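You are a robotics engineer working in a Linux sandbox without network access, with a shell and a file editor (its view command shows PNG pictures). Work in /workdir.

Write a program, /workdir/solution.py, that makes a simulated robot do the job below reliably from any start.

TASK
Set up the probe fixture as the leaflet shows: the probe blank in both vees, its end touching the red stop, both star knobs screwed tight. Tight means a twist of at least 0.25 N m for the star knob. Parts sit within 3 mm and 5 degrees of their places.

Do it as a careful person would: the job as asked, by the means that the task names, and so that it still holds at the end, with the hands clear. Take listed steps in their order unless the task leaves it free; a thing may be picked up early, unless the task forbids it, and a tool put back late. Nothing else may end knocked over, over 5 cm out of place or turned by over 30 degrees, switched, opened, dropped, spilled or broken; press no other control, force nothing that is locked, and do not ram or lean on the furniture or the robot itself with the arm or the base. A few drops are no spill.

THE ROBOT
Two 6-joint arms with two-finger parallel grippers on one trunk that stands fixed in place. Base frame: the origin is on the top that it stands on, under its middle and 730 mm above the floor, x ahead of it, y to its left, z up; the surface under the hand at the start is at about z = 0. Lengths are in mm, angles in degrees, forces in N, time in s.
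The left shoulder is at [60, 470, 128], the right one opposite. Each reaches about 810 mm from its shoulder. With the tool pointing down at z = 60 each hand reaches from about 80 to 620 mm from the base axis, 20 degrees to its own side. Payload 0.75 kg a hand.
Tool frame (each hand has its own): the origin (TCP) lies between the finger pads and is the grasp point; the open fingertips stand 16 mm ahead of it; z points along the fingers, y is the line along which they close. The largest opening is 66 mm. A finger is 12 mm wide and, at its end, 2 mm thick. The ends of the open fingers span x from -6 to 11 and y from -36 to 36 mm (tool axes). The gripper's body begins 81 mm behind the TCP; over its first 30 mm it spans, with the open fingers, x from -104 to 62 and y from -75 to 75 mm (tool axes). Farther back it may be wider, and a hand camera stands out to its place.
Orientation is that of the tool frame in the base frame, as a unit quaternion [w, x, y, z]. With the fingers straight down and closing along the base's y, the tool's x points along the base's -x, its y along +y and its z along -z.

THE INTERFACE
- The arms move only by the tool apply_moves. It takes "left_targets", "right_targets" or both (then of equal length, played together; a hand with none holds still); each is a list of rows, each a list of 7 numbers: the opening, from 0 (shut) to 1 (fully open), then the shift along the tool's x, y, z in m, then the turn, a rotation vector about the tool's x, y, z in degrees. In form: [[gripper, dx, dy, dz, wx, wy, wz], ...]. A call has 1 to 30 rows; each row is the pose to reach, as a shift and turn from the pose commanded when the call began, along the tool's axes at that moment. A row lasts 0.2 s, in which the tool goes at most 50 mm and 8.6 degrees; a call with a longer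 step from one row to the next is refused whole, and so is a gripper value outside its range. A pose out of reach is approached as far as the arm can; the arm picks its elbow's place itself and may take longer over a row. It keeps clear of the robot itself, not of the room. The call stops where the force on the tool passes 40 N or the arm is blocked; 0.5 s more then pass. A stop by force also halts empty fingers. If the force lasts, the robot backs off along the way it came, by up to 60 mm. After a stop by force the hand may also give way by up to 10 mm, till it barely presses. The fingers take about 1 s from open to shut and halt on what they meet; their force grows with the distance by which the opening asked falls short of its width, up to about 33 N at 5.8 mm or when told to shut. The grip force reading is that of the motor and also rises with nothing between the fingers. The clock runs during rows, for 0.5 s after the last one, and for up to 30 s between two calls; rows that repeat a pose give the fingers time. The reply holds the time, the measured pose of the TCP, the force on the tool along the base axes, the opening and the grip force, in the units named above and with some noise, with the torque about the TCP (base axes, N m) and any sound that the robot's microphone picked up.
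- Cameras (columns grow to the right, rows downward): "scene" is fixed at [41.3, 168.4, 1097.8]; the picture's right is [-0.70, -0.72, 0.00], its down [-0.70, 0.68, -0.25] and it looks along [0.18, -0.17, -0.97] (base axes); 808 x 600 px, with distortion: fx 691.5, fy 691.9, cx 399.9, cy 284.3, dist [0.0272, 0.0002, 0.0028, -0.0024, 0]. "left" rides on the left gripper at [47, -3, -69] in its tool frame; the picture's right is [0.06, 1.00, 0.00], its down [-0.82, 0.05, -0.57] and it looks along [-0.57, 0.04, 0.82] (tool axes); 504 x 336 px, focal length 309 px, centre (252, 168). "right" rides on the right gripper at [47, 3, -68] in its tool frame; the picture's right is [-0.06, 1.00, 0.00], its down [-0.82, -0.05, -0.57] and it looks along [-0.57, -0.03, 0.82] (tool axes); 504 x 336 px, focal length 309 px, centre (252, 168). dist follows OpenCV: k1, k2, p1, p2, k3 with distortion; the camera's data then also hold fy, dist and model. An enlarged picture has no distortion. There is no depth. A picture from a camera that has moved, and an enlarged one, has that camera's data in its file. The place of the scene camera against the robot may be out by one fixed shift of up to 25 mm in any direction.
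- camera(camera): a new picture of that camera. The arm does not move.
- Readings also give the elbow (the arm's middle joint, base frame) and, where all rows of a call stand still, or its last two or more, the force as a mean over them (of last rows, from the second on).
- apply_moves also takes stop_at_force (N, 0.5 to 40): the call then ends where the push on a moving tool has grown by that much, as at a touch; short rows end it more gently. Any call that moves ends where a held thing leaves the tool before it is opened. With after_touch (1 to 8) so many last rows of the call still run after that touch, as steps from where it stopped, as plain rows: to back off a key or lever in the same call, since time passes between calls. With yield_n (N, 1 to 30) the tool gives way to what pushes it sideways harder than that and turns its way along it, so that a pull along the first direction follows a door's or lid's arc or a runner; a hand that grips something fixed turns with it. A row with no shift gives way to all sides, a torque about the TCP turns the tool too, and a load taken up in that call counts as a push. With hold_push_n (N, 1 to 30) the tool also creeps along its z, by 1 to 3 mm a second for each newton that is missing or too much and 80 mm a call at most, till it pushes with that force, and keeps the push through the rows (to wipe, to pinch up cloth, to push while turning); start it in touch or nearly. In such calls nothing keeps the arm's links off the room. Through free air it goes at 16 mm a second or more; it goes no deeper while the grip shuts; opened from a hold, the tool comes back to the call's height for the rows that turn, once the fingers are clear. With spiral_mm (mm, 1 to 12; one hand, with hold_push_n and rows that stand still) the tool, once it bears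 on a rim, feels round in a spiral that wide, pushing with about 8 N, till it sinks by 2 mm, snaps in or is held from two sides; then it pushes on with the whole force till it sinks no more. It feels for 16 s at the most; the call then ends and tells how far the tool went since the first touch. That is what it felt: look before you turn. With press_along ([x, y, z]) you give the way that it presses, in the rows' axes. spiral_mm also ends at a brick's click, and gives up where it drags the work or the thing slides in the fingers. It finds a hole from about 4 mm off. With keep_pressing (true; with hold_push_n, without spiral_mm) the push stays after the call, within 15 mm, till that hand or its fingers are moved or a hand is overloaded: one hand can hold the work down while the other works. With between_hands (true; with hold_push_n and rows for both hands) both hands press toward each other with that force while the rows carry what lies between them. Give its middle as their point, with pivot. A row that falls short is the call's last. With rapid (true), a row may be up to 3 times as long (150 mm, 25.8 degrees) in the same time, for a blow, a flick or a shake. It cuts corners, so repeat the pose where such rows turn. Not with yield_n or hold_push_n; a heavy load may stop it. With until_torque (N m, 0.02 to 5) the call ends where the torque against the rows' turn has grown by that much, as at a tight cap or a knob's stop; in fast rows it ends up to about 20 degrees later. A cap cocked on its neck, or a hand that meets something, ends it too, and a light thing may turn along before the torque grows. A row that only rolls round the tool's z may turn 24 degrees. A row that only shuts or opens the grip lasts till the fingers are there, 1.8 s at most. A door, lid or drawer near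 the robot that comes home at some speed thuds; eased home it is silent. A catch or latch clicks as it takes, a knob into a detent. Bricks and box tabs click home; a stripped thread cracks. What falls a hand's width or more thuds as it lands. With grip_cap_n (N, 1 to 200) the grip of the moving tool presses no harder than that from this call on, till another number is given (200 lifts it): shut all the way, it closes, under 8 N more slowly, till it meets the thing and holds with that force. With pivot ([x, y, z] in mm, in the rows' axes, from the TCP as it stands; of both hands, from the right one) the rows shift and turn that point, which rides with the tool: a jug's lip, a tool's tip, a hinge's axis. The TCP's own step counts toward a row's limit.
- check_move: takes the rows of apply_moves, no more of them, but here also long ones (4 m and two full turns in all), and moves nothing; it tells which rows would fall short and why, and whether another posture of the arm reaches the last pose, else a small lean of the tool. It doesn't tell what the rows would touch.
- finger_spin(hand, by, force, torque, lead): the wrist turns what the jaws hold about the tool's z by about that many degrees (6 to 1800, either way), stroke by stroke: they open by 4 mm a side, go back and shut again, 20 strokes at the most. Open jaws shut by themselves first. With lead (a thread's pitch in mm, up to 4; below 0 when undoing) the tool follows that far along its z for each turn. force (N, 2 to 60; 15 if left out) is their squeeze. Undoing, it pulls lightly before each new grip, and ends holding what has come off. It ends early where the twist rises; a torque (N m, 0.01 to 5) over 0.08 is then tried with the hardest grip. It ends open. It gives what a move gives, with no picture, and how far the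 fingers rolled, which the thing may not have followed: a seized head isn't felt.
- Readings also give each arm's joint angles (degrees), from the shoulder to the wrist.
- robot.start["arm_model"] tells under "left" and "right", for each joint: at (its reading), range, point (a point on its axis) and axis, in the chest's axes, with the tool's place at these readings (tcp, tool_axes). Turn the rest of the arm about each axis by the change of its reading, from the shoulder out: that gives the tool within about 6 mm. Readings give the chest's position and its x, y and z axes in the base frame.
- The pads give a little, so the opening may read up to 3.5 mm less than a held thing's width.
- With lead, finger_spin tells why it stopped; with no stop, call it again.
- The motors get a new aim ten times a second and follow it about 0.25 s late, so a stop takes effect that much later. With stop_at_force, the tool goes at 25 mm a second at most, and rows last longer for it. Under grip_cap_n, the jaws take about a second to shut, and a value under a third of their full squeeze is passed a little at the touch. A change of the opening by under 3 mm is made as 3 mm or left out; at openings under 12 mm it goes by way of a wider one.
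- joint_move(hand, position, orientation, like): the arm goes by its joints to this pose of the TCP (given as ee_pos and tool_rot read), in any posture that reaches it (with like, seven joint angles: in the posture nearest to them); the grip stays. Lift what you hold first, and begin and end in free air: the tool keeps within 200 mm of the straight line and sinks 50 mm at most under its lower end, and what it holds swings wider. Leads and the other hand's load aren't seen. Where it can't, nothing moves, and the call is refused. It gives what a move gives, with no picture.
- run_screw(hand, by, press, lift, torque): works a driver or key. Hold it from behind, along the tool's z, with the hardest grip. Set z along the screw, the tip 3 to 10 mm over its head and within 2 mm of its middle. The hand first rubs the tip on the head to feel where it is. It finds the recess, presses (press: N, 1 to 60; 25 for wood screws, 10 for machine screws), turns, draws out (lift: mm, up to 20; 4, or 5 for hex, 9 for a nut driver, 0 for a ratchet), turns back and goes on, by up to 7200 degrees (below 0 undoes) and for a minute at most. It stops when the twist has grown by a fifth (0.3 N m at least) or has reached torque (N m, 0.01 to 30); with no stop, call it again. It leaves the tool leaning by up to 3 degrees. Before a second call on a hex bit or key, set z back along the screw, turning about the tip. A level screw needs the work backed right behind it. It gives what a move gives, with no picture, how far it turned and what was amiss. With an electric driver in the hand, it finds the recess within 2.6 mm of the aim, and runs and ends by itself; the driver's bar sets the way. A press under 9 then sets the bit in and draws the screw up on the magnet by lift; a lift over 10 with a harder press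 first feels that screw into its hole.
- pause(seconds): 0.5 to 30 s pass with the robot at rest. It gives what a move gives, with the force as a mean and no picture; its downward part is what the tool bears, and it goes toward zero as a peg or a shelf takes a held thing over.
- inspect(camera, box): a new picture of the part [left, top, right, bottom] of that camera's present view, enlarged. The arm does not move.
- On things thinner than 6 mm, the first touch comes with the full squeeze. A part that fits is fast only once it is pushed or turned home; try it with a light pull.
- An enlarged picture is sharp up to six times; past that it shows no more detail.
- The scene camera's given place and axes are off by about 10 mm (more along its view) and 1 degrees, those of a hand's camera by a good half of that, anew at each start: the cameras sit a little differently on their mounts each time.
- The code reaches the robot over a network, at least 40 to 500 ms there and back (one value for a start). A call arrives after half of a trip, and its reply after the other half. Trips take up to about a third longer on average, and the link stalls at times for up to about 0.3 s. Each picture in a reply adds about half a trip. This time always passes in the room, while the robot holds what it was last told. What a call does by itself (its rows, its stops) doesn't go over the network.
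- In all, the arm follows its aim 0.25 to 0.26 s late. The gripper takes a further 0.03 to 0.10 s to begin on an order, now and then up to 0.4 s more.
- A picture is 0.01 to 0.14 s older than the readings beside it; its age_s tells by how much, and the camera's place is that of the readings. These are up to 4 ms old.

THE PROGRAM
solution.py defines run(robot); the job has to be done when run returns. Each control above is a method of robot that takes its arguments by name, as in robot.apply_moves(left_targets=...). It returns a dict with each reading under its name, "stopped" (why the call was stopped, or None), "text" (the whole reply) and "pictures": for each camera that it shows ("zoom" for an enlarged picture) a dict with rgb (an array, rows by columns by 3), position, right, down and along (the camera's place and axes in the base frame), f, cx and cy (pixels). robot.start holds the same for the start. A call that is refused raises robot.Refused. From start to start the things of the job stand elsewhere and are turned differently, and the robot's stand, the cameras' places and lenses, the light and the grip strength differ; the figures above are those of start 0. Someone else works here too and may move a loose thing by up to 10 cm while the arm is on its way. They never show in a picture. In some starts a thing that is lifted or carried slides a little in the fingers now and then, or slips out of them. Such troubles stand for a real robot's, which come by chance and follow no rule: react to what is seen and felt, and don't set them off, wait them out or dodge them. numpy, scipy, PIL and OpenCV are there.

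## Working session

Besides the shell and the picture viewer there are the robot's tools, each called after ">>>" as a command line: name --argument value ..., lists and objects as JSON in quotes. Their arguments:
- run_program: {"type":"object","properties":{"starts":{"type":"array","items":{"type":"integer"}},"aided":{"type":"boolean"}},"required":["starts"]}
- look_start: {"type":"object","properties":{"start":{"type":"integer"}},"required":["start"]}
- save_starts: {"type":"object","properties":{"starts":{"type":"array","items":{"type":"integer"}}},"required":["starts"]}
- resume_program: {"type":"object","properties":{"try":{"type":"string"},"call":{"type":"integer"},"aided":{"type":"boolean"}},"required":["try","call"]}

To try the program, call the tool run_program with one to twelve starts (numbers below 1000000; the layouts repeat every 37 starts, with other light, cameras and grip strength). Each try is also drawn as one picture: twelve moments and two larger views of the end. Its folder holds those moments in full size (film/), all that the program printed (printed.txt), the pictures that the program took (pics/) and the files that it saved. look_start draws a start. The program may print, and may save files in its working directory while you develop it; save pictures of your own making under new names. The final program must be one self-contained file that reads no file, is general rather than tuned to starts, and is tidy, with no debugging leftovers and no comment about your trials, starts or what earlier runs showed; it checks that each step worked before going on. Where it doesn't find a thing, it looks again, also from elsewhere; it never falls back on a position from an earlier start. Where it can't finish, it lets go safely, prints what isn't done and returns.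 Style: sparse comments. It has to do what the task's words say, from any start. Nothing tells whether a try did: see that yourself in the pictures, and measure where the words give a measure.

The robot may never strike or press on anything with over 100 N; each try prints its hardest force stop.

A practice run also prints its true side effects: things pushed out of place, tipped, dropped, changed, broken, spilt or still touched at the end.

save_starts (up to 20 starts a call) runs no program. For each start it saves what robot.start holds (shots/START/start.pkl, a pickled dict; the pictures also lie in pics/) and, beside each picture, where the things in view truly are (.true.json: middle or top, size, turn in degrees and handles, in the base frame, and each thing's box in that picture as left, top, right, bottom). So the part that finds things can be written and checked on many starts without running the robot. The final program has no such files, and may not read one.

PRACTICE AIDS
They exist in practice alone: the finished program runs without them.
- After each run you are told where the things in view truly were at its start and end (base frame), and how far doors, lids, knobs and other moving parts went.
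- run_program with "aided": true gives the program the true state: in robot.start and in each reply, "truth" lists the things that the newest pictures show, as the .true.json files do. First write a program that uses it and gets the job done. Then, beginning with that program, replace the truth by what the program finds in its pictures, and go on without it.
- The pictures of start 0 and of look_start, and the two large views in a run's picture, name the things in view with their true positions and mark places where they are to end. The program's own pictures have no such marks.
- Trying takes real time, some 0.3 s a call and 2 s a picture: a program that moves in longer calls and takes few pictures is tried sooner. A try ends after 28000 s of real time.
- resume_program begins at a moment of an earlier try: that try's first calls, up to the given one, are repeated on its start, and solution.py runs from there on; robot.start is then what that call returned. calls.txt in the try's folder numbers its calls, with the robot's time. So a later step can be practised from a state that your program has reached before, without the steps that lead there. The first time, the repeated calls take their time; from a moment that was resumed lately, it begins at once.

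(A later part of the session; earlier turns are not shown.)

>>> run_program --starts '[84,88,65,71,73,76,77,79,80,81,85,90]' --aided true

```text
start 84: the program ran to its end; ended at 1434 s after 868 calls; force stops 0; side effects: none; picture: runs/022_start84/film.png
truly, at the start (base frame, mm): tooling plate middle [271.0, 84.0, 37.0], turned 134.0 degrees; dowel pin middle [271.0, 443.0, 24.0], turned 128.0 degrees; dowel pin middle [265.0, 365.0, 24.0], turned 17.0 degrees; dowel pin middle [290.0, 256.0, 24.0], turned 81.0 degrees; dowelled vee block middle [451.0, 414.0, 18.0], turned 160.0 degrees; heel post middle [374.0, -252.0, 31.0], turned 10.0 degrees; strap clamp middle [288.0, -203.0, 15.0], turned -33.0 degrees; thick washer middle [237.0, -315.0, 19.0], turned -90.0 degrees; dowelled vee block middle [344.0, 319.0, 20.0], turned -157.0 degrees; heel post middle [413.0, -132.0, 31.0], turned -85.0 degrees; strap clamp middle [179.0, -238.0, 13.0], turned -41.0 degrees; thick washer middle [237.0, -355.0, 19.0], turned -90.0 degrees; end stop middle [302.0, -89.0, 10.0], turned 170.0 degrees; height setter middle [365.0, -296.0, 21.0], turned -91.0 degrees; probe blank middle [395.0, 365.0, 31.0], turned -90.0 degrees; star knob middle [293.0, -325.0, 22.0], turned 56.0 degrees
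truly, at the end (base frame, mm): tooling plate middle [271.0, 84.0, 37.0], turned 134.0 degrees; dowel pin middle [267.0, 149.0, 23.0], turned -33.0 degrees; dowelled vee block middle [255.0, 137.0, 33.0], turned -46.0 degrees; heel post middle [271.0, 15.0, 32.0], turned 23.0 degrees; strap clamp middle [296.0, 39.0, 51.0], turned 134.0 degrees; thick washer middle [224.0, 109.0, 58.0], turned -170.0 degrees; dowelled vee block middle [324.0, 65.0, 33.0], turned 134.0 degrees; heel post middle [202.0, 87.0, 32.0], turned -82.0 degrees; strap clamp middle [227.0, 112.0, 51.0], turned 134.0 degrees; thick washer middle [294.0, 37.0, 58.0], turned 85.0 degrees; end stop middle [213.0, 181.0, 32.0], turned 123.0 degrees; height setter middle [322.0, -13.0, 27.0], turned 146.0 degrees; probe blank middle [288.0, 102.0, 43.0], turned -46.0 degrees; star knob middle [293.0, 36.0, 73.0], turned -2.0 degrees; star knob middle [224.0, 108.0, 73.0], turned 57.0 degrees; vee block board middle [315.0, 365.0, 17.0], turned -90.0 degrees
The probe fixture is set up.
t 1434 cpu 243 MB 289 []

start 88: the program ran to its end; ended at 1623 s after 961 calls; force stops 0; side effects: none; picture: runs/022_start88/film.png
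truly, at the start (base frame, mm): tooling plate middle [359.0, -12.0, 37.0], turned 72.0 degrees; dowel pin middle [288.0, 387.0, 24.0], turned -168.0 degrees; dowel pin middle [188.0, 433.0, 4.0], turned 91.0 degrees; dowel pin middle [293.0, 288.0, 24.0], turned -11.0 degrees; dowel pin middle [244.0, 185.0, 15.0], turned -41.0 degrees; dowelled vee block middle [330.0, 209.0, 20.0], turned -92.0 degrees; heel post middle [312.0, -162.0, 8.0], turned -135.0 degrees; strap clamp middle [286.0, -215.0, 15.0], turned -90.0 degrees; thick washer middle [237.0, -365.0, 19.0], turned -90.0 degrees; dowelled vee block middle [344.0, 306.0, 20.0], turned -137.0 degrees; heel post middle [273.0, -379.0, 31.0], turned -157.0 degrees; strap clamp middle [286.0, -270.0, 15.0], turned -90.0 degrees; thick washer middle [237.0, -405.0, 19.0], turned -90.0 degrees; end stop middle [428.0, -156.0, 22.0], turned 29.0 degrees; height setter middle [453.0, -399.0, 17.0], turned -122.0 degrees; probe blank middle [416.0, 329.0, 31.0], turned -89.0 degrees
truly, at the end (base frame, mm): tooling plate middle [359.0, -12.0, 37.0], turned 72.0 degrees; dowel pin middle [414.0, 23.0, 23.0], turned -113.0 degrees; dowelled vee block middle [398.0, 28.0, 33.0], turned -108.0 degrees; heel post middle [298.0, -44.0, 32.0], turned 12.0 degrees; strap clamp middle [362.0, 40.0, 51.0], turned 71.0 degrees; thick washer middle [358.0, 40.0, 58.0], turned 86.0 degrees; dowelled vee block middle [367.0, -67.0, 33.0], turned 72.0 degrees; heel post middle [329.0, 51.0, 32.0], turned 22.0 degrees; strap clamp middle [331.0, -55.0, 51.0], turned 72.0 degrees; thick washer middle [327.0, -55.0, 58.0], turned -136.0 degrees; end stop middle [417.0, 85.0, 32.0], turned -30.0 degrees; height setter middle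 [298.0, -102.0, 27.0], turned -72.0 degrees; probe blank middle [383.0, -19.0, 43.0], turned -108.0 degrees; star knob middle [359.0, 41.0, 73.0], turned -37.0 degrees; star knob middle [327.0, -54.0, 73.0], turned -117.0 degrees; black hose middle [311.0, 497.0, 4.0]
The probe fixture is set up.
t 1623 cpu 267 MB 329 []

start 65: the program ran to its end; ended at 1519 s after 902 calls; force stops 0; side effects: none; picture: runs/022_start65/film.png
truly, at the start (base frame, mm): tooling plate middle [227.0, -20.0, 37.0], turned -71.0 degrees; dowel pin middle [206.0, 358.0, 24.0], turned 175.0 degrees; dowel pin middle [290.0, 162.0, 24.0], turned -9.0 degrees; dowel pin middle [269.0, 210.0, 24.0], turned -146.0 degrees; dowelled vee block middle [346.0, 165.0, 20.0], turned -83.0 degrees; heel post middle [440.0, -477.0, 31.0], turned 93.0 degrees; strap clamp middle [174.0, -333.0, 13.0], turned 85.0 degrees; thick washer middle [237.0, -415.0, 19.0], turned -90.0 degrees; dowelled vee block middle [317.0, 381.0, 20.0], turned -61.0 degrees; heel post middle [440.0, -311.0, 31.0], turned -36.0 degrees; strap clamp middle [268.0, -211.0, 6.0], turned -85.0 degrees; thick washer middle [237.0, -455.0, 19.0], turned -90.0 degrees; end stop middle [339.0, -322.0, 31.0], turned -104.0 degrees; height setter middle [433.0, -349.0, 26.0], turned -91.0 degrees; probe blank middle [395.0, 265.0, 31.0], turned -90.0 degrees; star knob middle [470.0, -260.0, 20.0], turned 89.0 degrees
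truly, at the end (base frame, mm): tooling plate middle [227.0, -20.0, 37.0], turned -71.0 degrees; dowel pin middle [204.0, -81.0, 23.0], turned 65.0 degrees; dowelled vee block middle [187.0, 19.0, 33.0], turned -71.0 degrees; heel post middle [256.0, 43.0, 32.0], turned 151.0 degrees; strap clamp middle [223.0, 32.0, 51.0], turned -72.0 degrees; thick washer middle [226.0, 32.0, 58.0], turned -98.0 degrees; dowelled vee block middle [220.0, -75.0, 33.0], turned 109.0 degrees; heel post middle [289.0, -52.0, 32.0], turned 46.0 degrees; strap clamp middle [256.0, -63.0, 51.0], turned -71.0 degrees; thick washer middle [259.0, -63.0, 58.0], turned -44.0 degrees; end stop middle [239.0, -132.0, 32.0], turned -64.0 degrees; height setter middle [222.0, 89.0, 27.0], turned -36.0 degrees; probe blank middle [204.0, -29.0, 43.0], turned -71.0 degrees; star knob middle [259.0, -62.0, 73.0], turned -68.0 degrees; star knob middle [227.0, 33.0, 73.0], turned -37.0 degrees; black hose middle [311.0, 447.0, 4.0]
The probe fixture is set up.
t 1519 cpu 244 MB 288 ['546 the strap clamp is no longer where it was']

start 71: the program ran to its end; ended at 1848 s after 998 calls; force stops 0; side effects: none; picture: runs/022_start71/film.png
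truly, at the start (base frame, mm): tooling plate middle [329.0, -4.0, 37.0], turned 177.0 degrees; dowel pin middle [316.0, 412.0, 24.0], turned -50.0 degrees; dowel pin middle [297.0, 250.0, 24.0], turned 154.0 degrees; dowel pin middle [295.0, 290.0, 24.0], turned -90.0 degrees; dowelled vee block middle [389.0, 458.0, 20.0], turned -102.0 degrees; heel post middle [475.0, -125.0, 22.0], turned -166.0 degrees; strap clamp middle [332.0, -163.0, 15.0], turned -91.0 degrees; thick washer middle [280.0, -312.0, 19.0], turned -91.0 degrees; dowelled vee block middle [350.0, 236.0, 19.0], turned -7.0 degrees; heel post middle [348.0, -376.0, 31.0], turned 152.0 degrees; strap clamp middle [223.0, -233.0, 11.0], turned -1.0 degrees; thick washer middle [280.0, -352.0, 19.0], turned -91.0 degrees; end stop middle [427.0, -201.0, 31.0], turned 135.0 degrees; height setter middle [569.0, -371.0, 12.0], turned 100.0 degrees; probe blank middle [445.0, 365.0, 31.0], turned -90.0 degrees; star knob middle [485.0, -220.0, 22.0], turned -29.0 degrees
truly, at the end (base frame, mm): tooling plate middle [329.0, -4.0, 37.0], turned 177.0 degrees; dowel pin middle [281.0, 40.0, 23.0], turned 154.0 degrees; dowelled vee block middle [381.0, 19.0, 33.0], turned 177.0 degrees; heel post middle [377.0, -54.0, 32.0], turned -104.0 degrees; strap clamp middle [378.0, -19.0, 51.0], turned 177.0 degrees; thick washer middle [278.0, -19.0, 58.0], turned -60.0 degrees; dowelled vee block middle [280.0, 23.0, 33.0], turned -3.0 degrees; heel post middle [277.0, -50.0, 32.0], turned -163.0 degrees; strap clamp middle [278.0, -14.0, 51.0], turned 177.0 degrees; thick washer middle [378.0, -23.0, 58.0], turned -37.0 degrees; end stop middle [220.0, 26.0, 32.0], turned 168.0 degrees; height setter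 middle [433.0, -39.0, 27.0], turned -120.0 degrees; probe blank middle [329.0, 21.0, 43.0], turned -3.0 degrees; star knob middle [378.0, -23.0, 73.0], turned -84.0 degrees; star knob middle [278.0, -19.0, 73.0], turned -147.0 degrees; vee block board middle [365.0, 365.0, 17.0], turned -90.0 degrees
The probe fixture is set up.
t 1848 cpu 240 MB 285 ['420 the height setter would not go in', '849 the right arm was stopped: stopped in row 6 (right hand): th']

start 73: the program ran to its end; ended at 1786 s after 884 calls; force stops 0; side effects: none; picture: runs/022_start73/film.png
truly, at the start (base frame, mm): tooling plate middle [356.0, 85.0, 37.0], turned -4.0 degrees; dowel pin middle [311.0, 432.0, 24.0], turned -34.0 degrees; dowel pin middle [333.0, 322.0, 24.0], turned 141.0 degrees; dowel pin middle [311.0, 206.0, 24.0], turned -110.0 degrees; dowel pin middle [337.0, 215.0, 24.0], turned 152.0 degrees; dowelled vee block middle [359.0, 410.0, 20.0], turned 10.0 degrees; heel post middle [500.0, -371.0, 22.0], turned -152.0 degrees; strap clamp middle [336.0, -215.0, 15.0], turned -90.0 degrees; thick washer middle [287.0, -365.0, 19.0], turned -90.0 degrees; dowelled vee block middle [510.0, 255.0, 17.0], turned -163.0 degrees; heel post middle [400.0, -333.0, 31.0], turned 124.0 degrees; strap clamp middle [299.0, -288.0, 15.0], turned -41.0 degrees; thick washer middle [287.0, -405.0, 19.0], turned -90.0 degrees; end stop middle [420.0, -240.0, 31.0], turned -2.0 degrees; height setter middle [343.0, -437.0, 17.0], turned 50.0 degrees; probe blank middle [445.0, 315.0, 31.0], turned -90.0 degrees
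truly, at the end (base frame, mm): tooling plate middle [356.0, 85.0, 37.0], turned -5.0 degrees; dowel pin middle [403.0, 39.0, 23.0], turned -125.0 degrees; dowel pin middle [303.0, 47.0, 23.0], turned 125.0 degrees; dowelled vee block middle [305.0, 64.0, 33.0], turned -5.0 degrees; heel post middle [410.0, 129.0, 32.0], turned 149.0 degrees; strap clamp middle [307.0, 102.0, 51.0], turned -3.0 degrees; thick washer middle [407.0, 98.0, 58.0], turned -109.0 degrees; dowelled vee block middle [404.0, 56.0, 33.0], turned 175.0 degrees; strap clamp middle [407.0, 94.0, 51.0], turned -5.0 degrees; thick washer middle [307.0, 106.0, 58.0], turned 92.0 degrees; end stop middle [464.0, 52.0, 32.0], turned 50.0 degrees; height setter middle [254.0, 123.0, 27.0], turned 96.0 degrees; probe blank middle [355.0, 60.0, 43.0], turned -5.0 degrees; star knob middle [407.0, 98.0, 73.0], turned 106.0 degrees; star knob middle [308.0, 106.0, 73.0], turned -27.0 degrees; black plug middle [255.0, 479.0, 7.0], turned 90.0 degrees
The probe fixture is set up.
t 1786 cpu 252 MB 287 ['612 the right arm was stopped: stopped in row 11 (right hand): t']

start 76: the program ran to its end; ended at 1548 s after 853 calls; force stops 0; side effects: none; picture: runs/022_start76/film.png
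truly, at the start (base frame, mm): tooling plate middle [331.0, 75.0, 37.0], turned -115.0 degrees; dowel pin middle [247.0, 481.0, 24.0], turned -86.0 degrees; dowel pin middle [267.0, 293.0, 24.0], turned -128.0 degrees; dowel pin middle [248.0, 262.0, 24.0], turned -55.0 degrees; dowelled vee block middle [359.0, 279.0, 20.0], turned -170.0 degrees; heel post middle [366.0, -196.0, 31.0], turned -180.0 degrees; strap clamp middle [203.0, -171.0, 15.0], turned -86.0 degrees; thick washer middle [215.0, -327.0, 19.0], turned -93.0 degrees; dowelled vee block middle [451.0, 386.0, 19.0], turned 130.0 degrees; heel post middle [317.0, -272.0, 31.0], turned 80.0 degrees; strap clamp middle [269.0, -235.0, 15.0], turned -93.0 degrees; thick washer middle [213.0, -367.0, 19.0], turned -93.0 degrees; end stop middle [436.0, -300.0, 12.0], turned 104.0 degrees; height setter middle [435.0, -205.0, 17.0], turned -86.0 degrees; probe blank middle [395.0, 365.0, 31.0], turned -90.0 degrees; star knob middle [416.0, -122.0, 13.0], turned -108.0 degrees
truly, at the end (base frame, mm): tooling plate middle [331.0, 75.0, 37.0], turned -115.0 degrees; dowel pin middle [314.0, 138.0, 23.0], turned -149.0 degrees; dowel pin middle [272.0, 48.0, 23.0], turned -149.0 degrees; dowelled vee block middle [329.0, 131.0, 33.0], turned -115.0 degrees; heel post middle [353.0, 9.0, 32.0], turned 152.0 degrees; strap clamp middle [364.0, 114.0, 51.0], turned -115.0 degrees; thick washer middle [325.0, 23.0, 58.0], turned 62.0 degrees; dowelled vee block middle [287.0, 40.0, 33.0], turned -115.0 degrees; heel post middle [396.0, 100.0, 32.0], turned -54.0 degrees; strap clamp middle [321.0, 24.0, 51.0], turned -115.0 degrees; thick washer middle [367.0, 114.0, 58.0], turned 154.0 degrees; end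 stop middle [261.0, -14.0, 32.0], turned 8.0 degrees; height setter middle [403.0, 157.0, 27.0], turned -129.0 degrees; probe blank middle [308.0, 85.0, 43.0], turned -115.0 degrees; star knob middle [368.0, 113.0, 73.0], turned -127.0 degrees; star knob middle [325.0, 23.0, 73.0], turned 96.0 degrees
The probe fixture is set up.
t 1548 cpu 211 MB 286 []

start 77: the program ran to its end; ended at 1572 s after 888 calls; force stops 0; side effects: none; picture: runs/022_start77/film.png
truly, at the start (base frame, mm): tooling plate middle [277.0, -2.0, 37.0], turned -21.0 degrees; dowel pin middle [340.0, 399.0, 24.0], turned -128.0 degrees; dowel pin middle [183.0, 438.0, 4.0], turned 88.0 degrees; dowel pin middle [320.0, 223.0, 24.0], turned -87.0 degrees; dowel pin middle [338.0, 273.0, 24.0], turned 122.0 degrees; dowelled vee block middle [426.0, 398.0, 20.0], turned 166.0 degrees; heel post middle [413.0, -186.0, 31.0], turned -71.0 degrees; strap clamp middle [333.0, -174.0, 15.0], turned -112.0 degrees; thick washer middle [294.0, -361.0, 19.0], turned -89.0 degrees; dowelled vee block middle [418.0, 189.0, 18.0], turned -171.0 degrees; heel post middle [402.0, -245.0, 31.0], turned -37.0 degrees; strap clamp middle [254.0, -277.0, 15.0], turned -79.0 degrees; thick washer middle [295.0, -401.0, 19.0], turned -89.0 degrees; end stop middle [484.0, -119.0, 10.0], turned 178.0 degrees; height setter middle [476.0, -406.0, 26.0], turned 32.0 degrees; probe blank middle [461.0, 320.0, 31.0], turned -92.0 degrees
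truly, at the end (base frame, mm): tooling plate middle [277.0, -2.0, 37.0], turned -21.0 degrees; dowel pin middle [309.0, -59.0, 23.0], turned -167.0 degrees; dowelled vee block middle [222.0, -8.0, 33.0], turned -21.0 degrees; strap clamp middle [235.0, 27.0, 51.0], turned -21.0 degrees; dowelled vee block middle [315.0, -43.0, 33.0], turned 159.0 degrees; heel post middle [341.0, 25.0, 32.0], turned -25.0 degrees; strap clamp middle [329.0, -7.0, 51.0], turned -21.0 degrees; thick washer middle [236.0, 31.0, 58.0], turned -42.0 degrees; end stop middle [371.0, -64.0, 32.0], turned -173.0 degrees; height setter middle [189.0, 63.0, 27.0], turned 108.0 degrees; probe blank middle [269.0, -26.0, 43.0], turned -21.0 degrees; star knob middle [330.0, -4.0, 73.0], turned -105.0 degrees; star knob middle [236.0, 31.0, 73.0], turned 0.0 degrees; black plug middle [256.0, 479.0, 7.0], turned 90.0 degrees; black hose middle [361.0, 497.0, 4.0]; black plug middle [256.0, 515.0, 7.0], turned 90.0 degrees
The probe fixture is set up.
t 1572 cpu 246 MB 327 []

start 79: the program ran to its end; ended at 1477 s after 832 calls; force stops 0; side effects: none; picture: runs/022_start79/film.png
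truly, at the start (base frame, mm): tooling plate middle [319.0, 127.0, 37.0], turned -3.0 degrees; dowel pin middle [292.0, 366.0, 24.0], turned 2.0 degrees; dowel pin middle [247.0, 470.0, 24.0], turned -123.0 degrees; dowel pin middle [291.0, 261.0, 24.0], turned -121.0 degrees; dowel pin middle [245.0, 290.0, 24.0], turned -90.0 degrees; dowelled vee block middle [433.0, 297.0, 20.0], turned 163.0 degrees; heel post middle [453.0, -337.0, 22.0], turned -47.0 degrees; strap clamp middle [287.0, -135.0, 15.0], turned 25.0 degrees; thick washer middle [237.0, -315.0, 19.0], turned -90.0 degrees; dowelled vee block middle [350.0, 308.0, 20.0], turned 100.0 degrees; heel post middle [362.0, -234.0, 17.0], turned 92.0 degrees; strap clamp middle [286.0, -220.0, 15.0], turned -90.0 degrees; thick washer middle [237.0, -355.0, 19.0], turned -90.0 degrees; end stop middle [330.0, -389.0, 22.0], turned 9.0 degrees; height setter middle [389.0, -366.0, 26.0], turned 27.0 degrees; probe blank middle [395.0, 365.0, 31.0], turned -90.0 degrees
truly, at the end (base frame, mm): tooling plate middle [319.0, 127.0, 37.0], turned -3.0 degrees; dowel pin middle [367.0, 83.0, 23.0], turned -127.0 degrees; dowelled vee block middle [268.0, 104.0, 33.0], turned 178.0 degrees; heel post middle [371.0, 173.0, 32.0], turned -103.0 degrees; strap clamp middle [270.0, 143.0, 51.0], turned -3.0 degrees; thick washer middle [270.0, 147.0, 58.0], turned 95.0 degrees; dowelled vee block middle [368.0, 100.0, 33.0], turned -3.0 degrees; heel post middle [271.0, 177.0, 32.0], turned 28.0 degrees; strap clamp middle [370.0, 138.0, 51.0], turned -3.0 degrees; thick washer middle [370.0, 142.0, 58.0], turned 102.0 degrees; end stop middle [428.0, 97.0, 32.0], turned 161.0 degrees; height setter middle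 [215.0, 162.0, 27.0], turned 54.0 degrees; probe blank middle [319.0, 102.0, 43.0], turned -2.0 degrees; star knob middle [370.0, 142.0, 73.0], turned -179.0 degrees; star knob middle [270.0, 146.0, 73.0], turned -131.0 degrees; vee block board middle [315.0, 365.0, 17.0], turned -90.0 degrees
The probe fixture is set up.
t 1477 cpu 211 MB 288 []

start 80: the program ran to its end; ended at 1347 s after 780 calls; force stops 0; side effects: none; picture: runs/022_start80/film.png
truly, at the start (base frame, mm): tooling plate middle [285.0, 55.0, 37.0], turned -90.0 degrees; dowel pin middle [294.0, 433.0, 24.0], turned -20.0 degrees; dowel pin middle [254.0, 235.0, 15.0], turned 114.0 degrees; dowelled vee block middle [431.0, 394.0, 20.0], turned 167.0 degrees; heel post middle [364.0, -139.0, 31.0], turned -137.0 degrees; strap clamp middle [257.0, -146.0, 15.0], turned -134.0 degrees; thick washer middle [237.0, -315.0, 19.0], turned -90.0 degrees; dowelled vee block middle [344.0, 228.0, 17.0], turned -98.0 degrees; heel post middle [303.0, -339.0, 31.0], turned -177.0 degrees; strap clamp middle [286.0, -220.0, 15.0], turned -90.0 degrees; thick washer middle [237.0, -355.0, 19.0], turned -90.0 degrees; end stop middle [438.0, -389.0, 22.0], turned 5.0 degrees; height setter middle [434.0, -347.0, 26.0], turned 14.0 degrees; probe blank middle [395.0, 365.0, 31.0], turned -90.0 degrees; star knob middle [283.0, -280.0, 22.0], turned 175.0 degrees; star knob middle [462.0, -247.0, 15.0], turned -104.0 degrees
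truly, at the end (base frame, mm): tooling plate middle [285.0, 55.0, 37.0], turned -90.0 degrees; dowel pin middle [243.0, 105.0, 23.0], turned 113.0 degrees; dowel pin middle [243.0, 5.0, 23.0], turned 18.0 degrees; dowelled vee block middle [260.0, 105.0, 33.0], turned -90.0 degrees; heel post middle [333.0, 5.0, 32.0], turned -142.0 degrees; strap clamp middle [298.0, 105.0, 51.0], turned -90.0 degrees; thick washer middle [302.0, 5.0, 58.0], turned -134.0 degrees; dowelled vee block middle [260.0, 5.0, 33.0], turned 90.0 degrees; heel post middle [333.0, 105.0, 32.0], turned 78.0 degrees; strap clamp middle [298.0, 5.0, 51.0], turned -90.0 degrees; end stop middle [260.0, -55.0, 32.0], turned 37.0 degrees; height setter middle [315.0, 160.0, 27.0], turned 119.0 degrees; probe blank middle [260.0, 54.0, 43.0], turned -90.0 degrees; star knob middle [302.0, 5.0, 73.0], turned 143.0 degrees; star knob middle [302.0, 105.0, 73.0], turned -162.0 degrees; vee block board middle [315.0, 365.0, 17.0], turned -90.0 degrees
The probe fixture is set up.
t 1347 cpu 212 MB 365 []

start 81: the program ran to its end; ended at 1790 s after 897 calls; force stops 0; side effects: none; picture: runs/022_start81/film.png
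truly, at the start (base frame, mm): tooling plate middle [277.0, 80.0, 37.0], turned 12.0 degrees; dowel pin middle [276.0, 393.0, 24.0], turned -7.0 degrees; dowel pin middle [267.0, 441.0, 24.0], turned 171.0 degrees; dowel pin middle [284.0, 306.0, 24.0], turned 45.0 degrees; dowel pin middle [249.0, 233.0, 24.0], turned 119.0 degrees; dowelled vee block middle [308.0, 466.0, 20.0], turned 18.0 degrees; heel post middle [387.0, -150.0, 31.0], turned -58.0 degrees; strap clamp middle [271.0, -141.0, 15.0], turned -127.0 degrees; thick washer middle [237.0, -315.0, 19.0], turned -90.0 degrees; dowelled vee block middle [336.0, 381.0, 20.0], turned 34.0 degrees; heel post middle [444.0, -293.0, 31.0], turned 159.0 degrees; strap clamp middle [286.0, -220.0, 15.0], turned -90.0 degrees; thick washer middle [237.0, -355.0, 19.0], turned -90.0 degrees; end stop middle [452.0, -135.0, 22.0], turned -26.0 degrees; height setter middle [452.0, -253.0, 17.0], turned 45.0 degrees; probe blank middle [389.0, 352.0, 31.0], turned -90.0 degrees
truly, at the end (base frame, mm): tooling plate middle [277.0, 80.0, 37.0], turned 12.0 degrees; dowel pin middle [335.0, 50.0, 23.0], turned -47.0 degrees; dowelled vee block middle [233.0, 45.0, 33.0], turned 12.0 degrees; heel post middle [218.0, 117.0, 32.0], turned -4.0 degrees; strap clamp middle [225.0, 82.0, 51.0], turned 12.0 degrees; thick washer middle [323.0, 107.0, 58.0], turned 145.0 degrees; dowelled vee block middle [331.0, 66.0, 33.0], turned 12.0 degrees; heel post middle [316.0, 138.0, 32.0], turned 71.0 degrees; strap clamp middle [323.0, 104.0, 51.0], turned 12.0 degrees; thick washer middle [225.0, 86.0, 58.0], turned 172.0 degrees; end stop middle [390.0, 79.0, 32.0], turned 4.0 degrees; height setter middle [168.0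, 87.0, 27.0], turned 69.0 degrees; probe blank middle [283.0, 56.0, 43.0], turned 12.0 degrees; star knob middle [322.0, 107.0, 73.0], turned -135.0 degrees; star knob middle [225.0, 86.0, 73.0], turned -29.0 degrees; vee block board middle [309.0, 353.0, 17.0], turned -90.0 degrees
The probe fixture is set up.
t 1790 cpu 220 MB 285 []

start 85: the program ran to its end; ended at 1698 s after 857 calls; force stops 0; side effects: none; picture: runs/022_start85/film.png
truly, at the start (base frame, mm): tooling plate middle [284.0, -26.0, 37.0], turned -45.0 degrees; dowel pin middle [219.0, 332.0, 24.0], turned 58.0 degrees; dowel pin middle [177.0, 387.0, 15.0], turned -166.0 degrees; dowel pin middle [281.0, 143.0, 24.0], turned -10.0 degrees; dowel pin middle [266.0, 166.0, 24.0], turned -87.0 degrees; dowelled vee block middle [441.0, 198.0, 20.0], turned 28.0 degrees; heel post middle [263.0, -409.0, 31.0], turned -125.0 degrees; strap clamp middle [246.0, -237.0, 13.0], turned -54.0 degrees; thick washer middle [223.0, -428.0, 19.0], turned -94.0 degrees; dowelled vee block middle [351.0, 383.0, 20.0], turned 174.0 degrees; heel post middle [356.0, -316.0, 17.0], turned 87.0 degrees; strap clamp middle [278.0, -336.0, 15.0], turned -94.0 degrees; thick washer middle [220.0, -468.0, 19.0], turned -94.0 degrees; end stop middle [403.0, -202.0, 10.0], turned -14.0 degrees; height setter middle [444.0, -364.0, 17.0], turned 109.0 degrees; probe blank middle [395.0, 265.0, 31.0], turned -90.0 degrees
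truly, at the end (base frame, mm): tooling plate middle [284.0, -26.0, 37.0], turned -45.0 degrees; dowelled vee block middle [302.0, -79.0, 33.0], turned -44.0 degrees; heel post middle [282.0, 43.0, 32.0], turned -167.0 degrees; strap clamp middle [329.0, -52.0, 51.0], turned -45.0 degrees; thick washer middle [260.0, 21.0, 58.0], turned 122.0 degrees; dowelled vee block middle [231.0, -9.0, 33.0], turned 136.0 degrees; heel post middle [354.0, -27.0, 32.0], turned 44.0 degrees; strap clamp middle [258.0, 19.0, 51.0], turned -45.0 degrees; thick washer middle [332.0, -49.0, 58.0], turned -40.0 degrees; end stop middle [345.0, -121.0, 32.0], turned 12.0 degrees; height setter middle [230.0, 69.0, 27.0], turned 175.0 degrees; probe blank middle [267.0, -45.0, 43.0], turned -44.0 degrees; star knob middle [332.0, -49.0, 73.0], turned -29.0 degrees; star knob middle [260.0, 21.0, 73.0], turned -74.0 degrees; black hose middle [311.0, 447.0, 4.0]; clamp board middle [305.0, -373.0, 12.0], turned -94.0 degrees
The probe fixture is set up.
t 1697 cpu 229 MB 285 ['440 the heel post is no longer where it was']

start 90: the program ran to its end; ended at 2330 s after 1270 calls; force stops 0; side effects: none; picture: runs/022_start90/film.png
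truly, at the start (base frame, mm): tooling plate middle [400.0, -22.0, 37.0], turned 96.0 degrees; dowel pin middle [148.0, 358.0, 15.0], turned -77.0 degrees; dowel pin middle [289.0, 309.0, 24.0], turned 113.0 degrees; dowel pin middle [320.0, 176.0, 24.0], turned 40.0 degrees; dowelled vee block middle [387.0, 314.0, 20.0], turned -94.0 degrees; heel post middle [413.0, -410.0, 17.0], turned 91.0 degrees; strap clamp middle [264.0, -237.0, 15.0], turned 147.0 degrees; thick washer middle [287.0, -415.0, 19.0], turned -90.0 degrees; dowelled vee block middle [421.0, 250.0, 20.0], turned -37.0 degrees; heel post middle [412.0, -319.0, 17.0], turned -89.0 degrees; strap clamp middle [345.0, -222.0, 13.0], turned 162.0 degrees; thick washer middle [287.0, -455.0, 19.0], turned -90.0 degrees; end stop middle [501.0, -392.0, 22.0], turned 20.0 degrees; height setter middle [420.0, -179.0, 17.0], turned -175.0 degrees; probe blank middle [463.0, 263.0, 31.0], turned -94.0 degrees; star knob middle [380.0, -385.0, 22.0], turned -90.0 degrees
truly, at the end (base frame, mm): tooling plate middle [400.0, -22.0, 37.0], turned 96.0 degrees; dowel pin middle [437.0, 32.0, 23.0], turned -113.0 degrees; dowelled vee block middle [420.0, 31.0, 33.0], turned -84.0 degrees; heel post middle [357.0, -76.0, 32.0], turned -49.0 degrees; strap clamp middle [392.0, -72.0, 51.0], turned 95.0 degrees; thick washer middle [378.0, 26.0, 58.0], turned 0.0 degrees; dowelled vee block middle [430.0, -69.0, 33.0], turned -84.0 degrees; heel post middle [347.0, 23.0, 32.0], turned 158.0 degrees; strap clamp middle [382.0, 27.0, 51.0], turned 95.0 degrees; thick washer middle [388.0, -73.0, 58.0], turned -85.0 degrees; end stop middle [414.0, 90.0, 32.0], turned 66.0 degrees; height setter middle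 [381.0, -129.0, 27.0], turned -152.0 degrees; probe blank middle [425.0, -19.0, 43.0], turned -84.0 degrees; star knob middle [378.0, 26.0, 73.0], turned -92.0 degrees; star knob middle [388.0, -73.0, 73.0], turned 67.0 degrees; black hose middle [361.0, 447.0, 4.0]
The probe fixture is set up.
t 2330 cpu 406 MB 380 ['196 the dowel pin cannot be put down as it is held', '806 the right arm was stopped: stopped in row 18 (right hand): t', '836 no way was found to bring the washer to its place', '1048 no way was found to bring the washer to its place']
```

```bash
cd /workdir; awk -F'|' '$1>=165 && $1<=215' runs/022_start90/log.txt | cut -c1-190; echo ......; awk -F'|' '$1>=795 && $1<=1100' runs/022_start90/log.txt | grep -v -E "near|gauge 0|agreement|at grasp" | cut -c1-190
```

```text
166|270   gauge 0 [0.81 0.81 0.81] [ 0.03 -0.01  0.01] [ 0.01  0.17 -0.01] w 6.5
168|274   over [ 0.47 -1.36  1.02]
170|277   over [ 1.17 -0.51  0.9 ]
172|279   over [ 0.64 -0.31  0.19]
173|281   in [ 0.99 -0.73  4.29] [-0.5, 0.4, 3.5]
174|283   in [ 1.77 -1.84  4.21] [-0.4, -0.7, 8.2]
174|283   missed
178|286   gauge 0 [0.79 0.79 0.79] [ 0.02 -0.   -0.01] [-0.01  0.1   0.01] w 6.5
179|286   plate agreement 0.85
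181|290   over [ 0.25 -0.43  1.81]
182|292   in [ 0.39 -0.66  2.69] [2.2, -1.0, 3.0]
183|293   in [ 0.17 -0.46  0.32] [-1.5, 2.9, -0.2]
184|295   down 0 5 [ 0.33 -0.62  3.31] [2.0, -2.4, 2.9]
186|298   down 2.5 5 [ 1.49 -1.55  8.39] [-1.9, 1.9, 9.6]
188|300   down -2.5 10 [ 1.3  -1.08  2.75] [-0.7, 0.7, 6.6]
189|302   down -2.5 5 [ 1.59 -2.06  5.18] [3.3, -4.6, 1.9]
191|304   down 5 10 [1.63 0.26 4.  ] [-2.8, 4.3, 3.3]
193|307   down -5 10 [ 0.17 -0.36  3.79] [-0.4, -2.0, 5.2]
195|308   gauge 9 [0.72 0.78 0.78] [ 1.17 -0.   -1.06] [ 0.01  3.97 -0.01] w 6.5
195|308   missed
196|310 MISHAP the dowel pin cannot be put down as it is held
198|312   gauge 0 [0.81 0.81 0.81] [ 0.13  0.06 -0.19] [-0.    0.05 -0.  ] w 6.5
201|316   gauge 0 [0.77 0.77 0.77] [-0.   -0.05  0.14] [-0.   -0.02 -0.  ] w 6.5
204|322   set down 0.20725258863052787 [1.0, -1.3, 1.9]
213|339 examine dowel pin [ 281.82 -118.54   14.82] moved [ 0.14 -0.06  0.02] tilt 0 score 0.61 T1
213|339 plan dowel pin right cost 0.0 tilts 0 0  [441.9  -72.51   8.  ]
......
802|1303   shut w 20.2 off 0.5 [-0.01  0.    0.02]
805|1310 SHORT [] [ 50.3   34.09  60.43  -6.07  80.72 -99.11] [-0.6, -0.1, 0.1]
806|1311 MISHAP the right arm was stopped: stopped in row 18 (right hand): the held thing left the tool; the commanded pose is now the measured one
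811|1318 examine first washer [416.41 -92.28  56.2 ] tilt 115 score 0.33
813|1324 examine washer [428.01 -98.1   55.06] moved [  9.03 -11.49  30.39] tilt 93 score 0.33 T34
823|1347 spot washer 14000 [391.  15.  58.] t11 s0.24 T93;
823|1347 spot washer 14000 [ 532. -132.   14.] t50 s0.23 T108;
823|1347 spot washer 14000 [541. -74.  19.] t55 s0.21 T126;
823|1347 spot washer 14000 [ 426. -120.   49.] t61 s0.19 T16;
823|1347 spot washer 14000 [ 534. -111.   16.] t45 s0.18 T110;
823|1347 spot washer 50000 [ 534. -110.    7.] t48 s0.25 T112;
823|1347 spot washer 50000 [441. -77.  49.] t29 s0.24 T52;
823|1347 spot washer 50000 [554. -62.  46.] t36 s0.23 T143;
823|1347 spot washer 50000 [ 535. -128.   20.] t47 s0.21 T109;
823|1347 spot washer 50000 [432.  24.  46.] t0 s0.20 T113;
823|1347 spot washer 50000 [ 531. -139.   24.] t45 s0.18 T107;
823|1347 spot washer 50000 [544. -74.  24.] t55 s0.17 T129;
823|1347 spot washer 50000 [544. -62.  31.] t52 s0.16 T134;
823|1347 spot washer 50000 [387.  -3.  63.] t14 s0.16 T74;
827|1360 examine first washer [ 281.2  -417.52   20.76] tilt 52 score 0.18
830|1369 examine washer [ 281.15 -417.45   21.18] moved [-5.34 -2.27 -0.17] tilt 52 score 0.19 T5
834|1381 examine first washer [ 548.65 -103.42    2.72] tilt 5 score 0.50
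836|1385 examine washer [ 553.96 -116.49   54.07] moved [20.1  -6.28 46.99] tilt 93 score 0.69 T130
836|1385 MISHAP no way was found to bring the washer to its place
841|1394 examine first washer [ 562.28 -123.41   71.59] tilt 76 score 0.35
843|1401 examine washer [ 540.1  -129.99   27.35] moved [-13.86 -13.5  -26.72] tilt 89 score 0.36 T114
853|1427 spot washer 14000 [609. -71. 164.] t0 s0.24 T231;
853|1427 spot washer 14000 [ 582. -134.  112.] t70 s0.21 T175;
853|1427 spot washer 14000 [ 608. -187.  168.] t4 s0.21 T235;
853|1427 spot washer 14000 [ 573. -162.   94.] t31 s0.20 T163;
853|1427 spot washer 14000 [ 573. -170.   95.] t26 s0.19 T166;
853|1427 spot washer 14000 [ 573. -148.   94.] t32 s0.19 T161;
853|1427 spot washer 14000 [592. -96. 123.] t49 s0.16 T191;
853|1427 spot washer 50000 [ 580. -139.  111.] t68 s0.23 T174;
853|1427 spot washer 50000 [ 581. -132.  114.] t65 s0.22 T175;
853|1427 spot washer 50000 [ 572. -143.   91.] t68 s0.21 T159;
853|1427 spot washer 50000 [ 582. -221.  125.] t106 s0.20 T206;
853|1427 spot washer 50000 [ 575. -139.  100.] t32 s0.19 T165;
853|1427 spot washer 50000 [616. -66. 164.] t0 s0.19 T238;
853|1427 spot washer 50000 [ 569. -201.   96.] t39 s0.18 T174;
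853|1427 spot washer 50000 [ 582. -207.  118.] t55 s0.17 T197;
853|1427 spot washer 50000 [589. -38. 125.] t63 s0.15 T206;
857|1442 examine first washer [441.57 -76.27  47.91] tilt 30 score 0.28
859|1448 examine washer [442.34 -65.78  51.3 ] moved [ 1.28 11.48  2.39] tilt 54 score 0.33 T61
863|1461 examine first washer [607.46 -79.72 175.83] tilt 27 score 0.32
865|1467 examine washer [613.47 -79.16 178.28] moved [ 4.58 -8.45 14.39] tilt 47 score 0.27 T241
869|1478 examine first washer [397.08   3.19  56.83] tilt 112 score 0.11
871|1483 examine washer [398.06   3.82  55.97] moved [  7.43 -11.35  -2.2 ] tilt 113 score 0.07 T83
875|1493 examine first washer [ 587.58 -139.69  128.34] tilt 35 score 0.40
877|1497 examine washer [ 579.47 -133.22  107.26] moved [-0.66  5.84 -4.16] tilt 125 score 0.40 T171
881|1510 examine first washer [ 578.32 -136.31  107.07] tilt 52 score 0.47
883|1516 examine washer [ 581.05 -133.96  115.71] moved [-0.14 -2.38  1.65] tilt 85 score 0.18 T176
914|1567 spot washer 14000 [ 234. -363.   15.] t49 s0.30 T69;
914|1567 spot washer 14000 [ 234. -347.   16.] t52 s0.28 T82;
914|1567 spot washer 14000 [ 278. -421.   22.] t45 s0.19 T3;
914|1567 spot washer 50000 [ 537. -184.   25.] t77 s0.26 T126;
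914|1567 spot washer 50000 [ 430. -119.   48.] t80 s0.26 T17;
914|1567 spot washer 50000 [ 235. -378.   16.] t51 s0.26 T57;
914|1567 spot washer 50000 [ 432. -117.   57.] t111 s0.25 T26;
914|1567 spot washer 50000 [ 544. -231.   41.] t51 s0.20 T160;
914|1567 spot washer 50000 [ 430. -123.   31.] t51 s0.17 T5;
914|1567 spot washer 50000 [ 282. -455.   21.] t66 s0.16 T7;
919|1592 examine first washer [ 238.27 -356.94   18.73] tilt 114 score 0.26
921|1597 examine washer [ 237.45 -375.54   17.14] moved [  2.99 -12.83   1.86] tilt 67 score 0.35 T57
925|1606 examine first washer [ 235.07 -357.17   16.32] tilt 61 score 0.47
927|1610 examine washer [ 235.05 -356.95   16.26] moved [  0.79 -10.06   0.27] tilt 61 score 0.33 T74
931|1623 examine first washer [ 538.63 -180.46   15.7 ] tilt 84 score 0.35
933|1626 examine washer [ 539.11 -173.4    18.11] moved [ 2.42 10.39 -7.12] tilt 84 score 0.31 T124
971|1692 spot washer 14000 [256. 424.   9.] t83 s0.25 T519;
971|1692 spot washer 14000 [256. 461.   9.] t70 s0.25 T555;
971|1692 spot washer 14000 [266. 462.  11.] t66 s0.20 T554;
971|1692 spot washer 14000 [245. 424.   8.] t51 s0.15 T522;
971|1692 spot washer 50000 [ 97. 377.   2.] t0 s0.30 T539;
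971|1692 spot washer 50000 [257. 424.  10.] t96 s0.26 T519;
971|1692 spot washer 50000 [261. 465.   3.] t10 s0.26 T558;
971|1692 spot washer 50000 [257. 459.  12.] t56 s0.22 T553;
971|1692 spot washer 50000 [266. 426.  11.] t66 s0.20 T519;
971|1692 spot washer 50000 [250. 463.  10.] t67 s0.18 T558;
971|1692 spot washer 50000 [246. 518.   9.] t60 s0.18 T613;
971|1692 spot washer 50000 [409.  51.  54.] t61 s0.17 T131;
976|1721 examine first washer [ 97.01 376.57   1.21] tilt 1 score 0.27
979|1731 examine washer [ 84.07 375.74   0.95] moved [-13.29  -1.    -1.  ] tilt 174 score 0.20 T546
983|1746 examine first washer [249.47 424.35   9.73] tilt 145 score 0.17
985|1750 examine washer [261.47 428.43   3.73] moved [ 4.88  4.32 -6.21] tilt 61 score 0.29 T523
989|1762 examine first washer [253.78 464.12  11.88] tilt 99 score 0.28
991|1768 examine washer [256.95 465.07   5.63] moved [-4.18  0.55  2.25] tilt 164 score 0.23 T559
1029|1832 spot washer 14000 [ 281. -457.   21.] t44 s0.20 T6;
1029|1832 spot washer 14000 [ 235. -370.   17.] t58 s0.19 T63;
1029|1832 spot washer 50000 [ 280. -457.   21.] t50 s0.28 T5;
1029|1832 spot washer 50000 [ 236. -350.   17.] t61 s0.26 T79;
1029|1832 spot washer 50000 [ 427. -125.   39.] t80 s0.23 T6;
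1029|1832 spot washer 50000 [413.  -8.  52.] t54 s0.22 T76;
1029|1832 spot washer 50000 [558. -14.  52.] t73 s0.21 T173;
1029|1832 spot washer 50000 [ 545. -231.   44.] t69 s0.21 T160;
1029|1832 spot washer 50000 [ 563. -141.   86.] t37 s0.19 T148;
1029|1832 spot washer 50000 [ 552. -214.   58.] t0 s0.18 T157;
1029|1832 spot washer 50000 [ 553. -162.   54.] t58 s0.17 T135;
1033|1853 examine first washer [ 278.44 -456.85   19.12] tilt 42 score 0.18
1035|1858 examine washer [ 281.83 -458.71   22.01] moved [ 1.39 -2.03  0.74] tilt 51 score 0.20 T7
1039|1868 examine first washer [ 234.55 -370.37   16.77] tilt 65 score 0.45
1042|1876 examine washer [ 238.06 -332.22   17.74] moved [ 1.91 17.69  0.77] tilt 66 score 0.42 T94
1046|1888 examine first washer [ 426.89 -123.79   32.66] tilt 91 score 0.60
1048|1892 examine washer [ 426.88 -123.8    32.71] moved [-0.41  0.86 -5.88] tilt 88 score 0.62 T1
1048|1892 MISHAP no way was found to bring the washer to its place
1053|1902 examine first washer [ 427.03 -123.75   32.7 ] tilt 93 score 0.65
1055|1907 examine washer [ 426.87 -123.84   32.82] moved [-0.01 -0.04  0.11] tilt 92 score 0.62 T1
1055|1907 plan washer right cost 10.1 tilts 44 50  [374.06  21.78  56.3 ]
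1064|1923   shut w 20.9 off -0.3 [-0.12  0.   -0.49]
1072|1935   over [-0.94 -0.22  1.55]
1073|1936   in [-0.42  0.48 -0.05] [-0.4, 1.4, 0.8]
1074|1938   down 0 10 [-0.39  0.41  0.6 ] [0.2, 1.0, 2.4]
1075|1939   down 0 5 [-0.04  0.17  0.09] [0.6, 2.2, 1.4]
1076|1941   down 0 -1 [0.14 0.29 6.06] [-2.4, -3.5, 6.7]
1078|1943   down 2.5 5 [-0.36  0.35  0.96] [0.5, 4.8, -1.3]
1079|1945   down 2.5 -1 [0.22 0.4  5.93] [-3.5, -2.9, 6.8]
1081|1948   down -2.5 -1 [ 0.18 -0.33  6.19] [-3.7, -9.1, 5.5]
1083|1951   down 5 5 [-0.15  0.38  0.72] [1.2, 5.4, -1.0]
1084|1952   down 5 -1 [0.05 0.26 6.42] [-2.0, -0.7, 5.5]
1086|1955   down -5 5 [-0.81 -0.57  0.43] [-1.8, -5.5, -0.1]
1087|1956   down -5 -1 [-0.06  0.11  6.08] [-2.1, -3.5, 5.0]
1094|1966   seated washer [ 0.   -0.25  0.1 ] tilt 0.6 [0.81 0.71 0.48 0.42 0.2  0.81]
1098|1972 gap [-0.36  0.04] [0.71, 0.6]
```

```bash
cd /workdir && awk -F'|' '$1>=355 && $1<=470' runs/022_start71/log.txt | cut -c1-190; grep -B3 -A3 "MISHAP the right" runs/022_start71/log.txt runs/022_start73/log.txt | cut -c1-260
```

```text
356|657   at grasp [-0.36  0.13  0.33] opening 38
357|658   shut w 22.7 off 0.8 [ 0.01  0.   -0.3 ]
359|661   gauge 0 [0.7  0.7  0.71] [-0.33  0.04  0.06] [-0.04  1.    0.04] w 22.7
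362|668   gauge 0 [0.49 0.49 0.49] [ 0.04 -0.03 -0.09] [-0.13 -0.04  0.15] w 22.7
363|668   plate agreement 0.71
365|673   over [1.28 0.63 0.42]
367|676   over [-0.76 -0.37 -0.39]
368|677   in [ 0.89 -0.87  4.99] [-2.2, 0.4, 5.1]
369|679   in [ 1.37 -1.3   5.  ] [-1.6, 3.4, 5.5]
369|679   missed
373|687   gauge 7 [0.6 0.7 0.7] [-1.4   0.17  1.49] [ 0.01 -4.17 -0.01] w 22.7
374|687   plate agreement 0.61
377|695   gauge 0 [0.66 0.66 0.73] [ 0.08 -0.03  0.35] [ 0.09  0.23 -0.11] w 22.7
379|699   over [-0.24  0.05 -0.2 ]
380|701   in [ 1.14 -1.16  5.63] [-1.7, -0.6, 4.7]
381|702   in [ 1.51 -1.5   5.54] [0.7, 0.0, 7.1]
381|702   missed
385|706   gauge 0 [0.66 0.66 0.7 ] [ 0.25 -0.14  0.2 ] [ 0.06  1.34 -0.09] w 22.7
386|706   plate agreement 0.69
388|711   over [-0.36  0.28  0.5 ]
389|712   in [ 0.46 -1.25  5.21] [-0.6, -0.9, 4.2]
390|714   in [ 1.58 -2.19  5.03] [0.0, -1.5, 6.7]
390|714   missed
394|718   gauge 0 [0.75 0.75 0.75] [ 0.12 -0.09  0.18] [ 0.09  1.   -0.11] w 22.7
395|718   plate agreement 0.69
397|722   over [ 0.94 -0.43  0.51]
399|725   over [0.22 0.08 1.41]
400|727   in [ 1.16 -1.39  4.91] [-0.5, -0.4, 3.1]
401|729   in [ 1.62 -2.08  4.73] [-0.3, -1.0, 10.5]
401|729   missed
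405|733   gauge 0 [0.74 0.74 0.74] [ 0.15  0.16 -0.1 ] [-0.18  0.35  0.18] w 22.7
406|733   plate agreement 0.64
408|738   over [ 0.17 -0.54  0.09]
409|739   in [ 1.28 -0.96  4.79] [-0.4, -0.8, 3.9]
410|741   in [ 1.37 -0.93  4.69] [-1.0, 0.4, 5.1]
410|741   missed
414|745   gauge 0 [0.73 0.73 0.73] [ 0.09  0.06 -0.14] [-0.07  0.14  0.05] w 22.7
415|745   plate agreement 0.69
417|749   over [-0.37 -0.06  0.76]
418|751   in [ 0.31 -0.87  4.84] [-0.6, 1.3, 3.6]
419|753   in [ 1.32 -1.35  4.77] [-1.6, 4.6, 4.1]
419|753   missed
420|754 MISHAP the height setter would not go in
422|756   gauge 0 [0.73 0.73 0.73] [-0.65 -0.06  0.93] [ 0.03 -0.63 -0.05] w 22.7
425|764   gauge 0 [0.7  0.7  0.71] [-0.37 -0.03  0.85] [ 0.07 -0.93 -0.07] w 22.7
428|770   set down 0.5147905257482996 [0.2, -1.2, 0.5]
435|784 examine first height setter [283.23 130.36  11.96] tilt 90 score 0.68
437|791 examine height setter [283.1  130.37  11.86] moved [ 1.9   0.1  -1.66] tilt 90 score 0.64 T1
437|791 plan height setter left cost 4.5 tilts 40 50  [433.52 -40.96  10.  ]
440|800   near 40 [-0.19  0.    0.01] share 0.40
443|804   near 14 [-0.2   0.02 -0.02] share 0.63
445|807   at grasp [0.11 0.   0.53] opening 38
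446|809   shut w 22.7 off 0.1 [ 0.12 -0.    0.03]
448|811   gauge 0 [0.69 0.69 0.7 ] [-0.54  0.03  0.26] [ 0.03  0.94 -0.03] w 22.7
451|819   gauge 0 [0.41 0.41 0.54] [ 0.02 -0.06 -0.36] [-0.01 -0.02  0.02] w 22.7
452|819   plate agreement 0.68
454|823   over [-0.07 -0.44 -0.61]
455|825   in [ 0.23 -0.74  3.34] [-3.9, 1.9, 9.2]
456|827   in [ 0.47 -0.84  3.23] [-4.9, 5.7, 11.2]
456|827   missed
460|830   gauge 0 [0.61 0.61 0.62] [-0.32 -0.    0.59] [-0.   -0.33  0.  ] w 22.7
461|830   plate agreement 0.71
463|835   over [ 0.25 -1.15  3.11]
465|838   over [-0.5  -0.8   1.28]
466|840   in [ 0.45 -0.45  1.69] [-1.1, 0.5, -0.2]
467|841   down 0 5 [ 0.45 -0.31  1.04] [-0.3, -0.6, 1.1]
468|842   down 0 -1 [ 0.15 -0.55  1.66] [0.4, -0.4, 3.2]
469|842   gauge 9 [0.44 0.58 0.58] [ 1.23  0.03 -1.91] [ 0.    3.99 -0.  ] w 22.7
runs/022_start71/log.txt-846|1509   at grasp [ 0.06  0.35 -0.01] opening 54
runs/022_start71/log.txt-847|1510   shut w 38.9 off -0.2 [-0.04  0.   -0.32]
runs/022_start71/log.txt-848|1512 SHORT [] [42.86 32.42 72.6   0.2  74.28  4.27] [-0.5, -0.6, -2.3]
runs/022_start71/log.txt:849|1513 MISHAP the right arm was stopped: stopped in row 6 (right hand): the held thing left the tool; the commanded pose is now the measured one
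runs/022_start71/log.txt-855|1523 examine first star knob [ 437.41 -151.9    22.65] tilt 51 score 0.08
runs/022_start71/log.txt-857|1530 examine star knob [ 440.43 -153.16   31.66] moved [ 12.91 -19.45  10.13] tilt 66 score 0.01 T83
runs/022_start71/log.txt-867|1552 spot star knob 14000 [ 531. -115.   20.] t90 s0.67 T116;
--
runs/022_start73/log.txt-608|1174   shut w 20.4 off -0.1 [-0.1   0.   -0.24]
runs/022_start73/log.txt-610|1177   gauge 8 [0.7  0.84 0.84] [-0.95  0.04  0.14] [ 0.06 -0.61  0.02] w 20.4
runs/022_start73/log.txt-611|1181 SHORT [] [44.22 29.22 71.01  8.01 74.1  97.39] [-2.8, -2.3, -0.2]
runs/022_start73/log.txt:612|1182 MISHAP the right arm was stopped: stopped in row 11 (right hand): the held thing left the tool; the commanded pose is now the measured one
runs/022_start73/log.txt-618|1193 examine washer [387.85 -97.87   8.87] moved [-13.78  -4.21   5.04] tilt 135 score 0.00 T71
runs/022_start73/log.txt-628|1218 spot washer 14000 [ 407. -166.    2.] t0 s0.73 T2;
runs/022_start73/log.txt-628|1218 spot washer 14000 [ 491. -202.   36.] t23 s0.34 T98;
```

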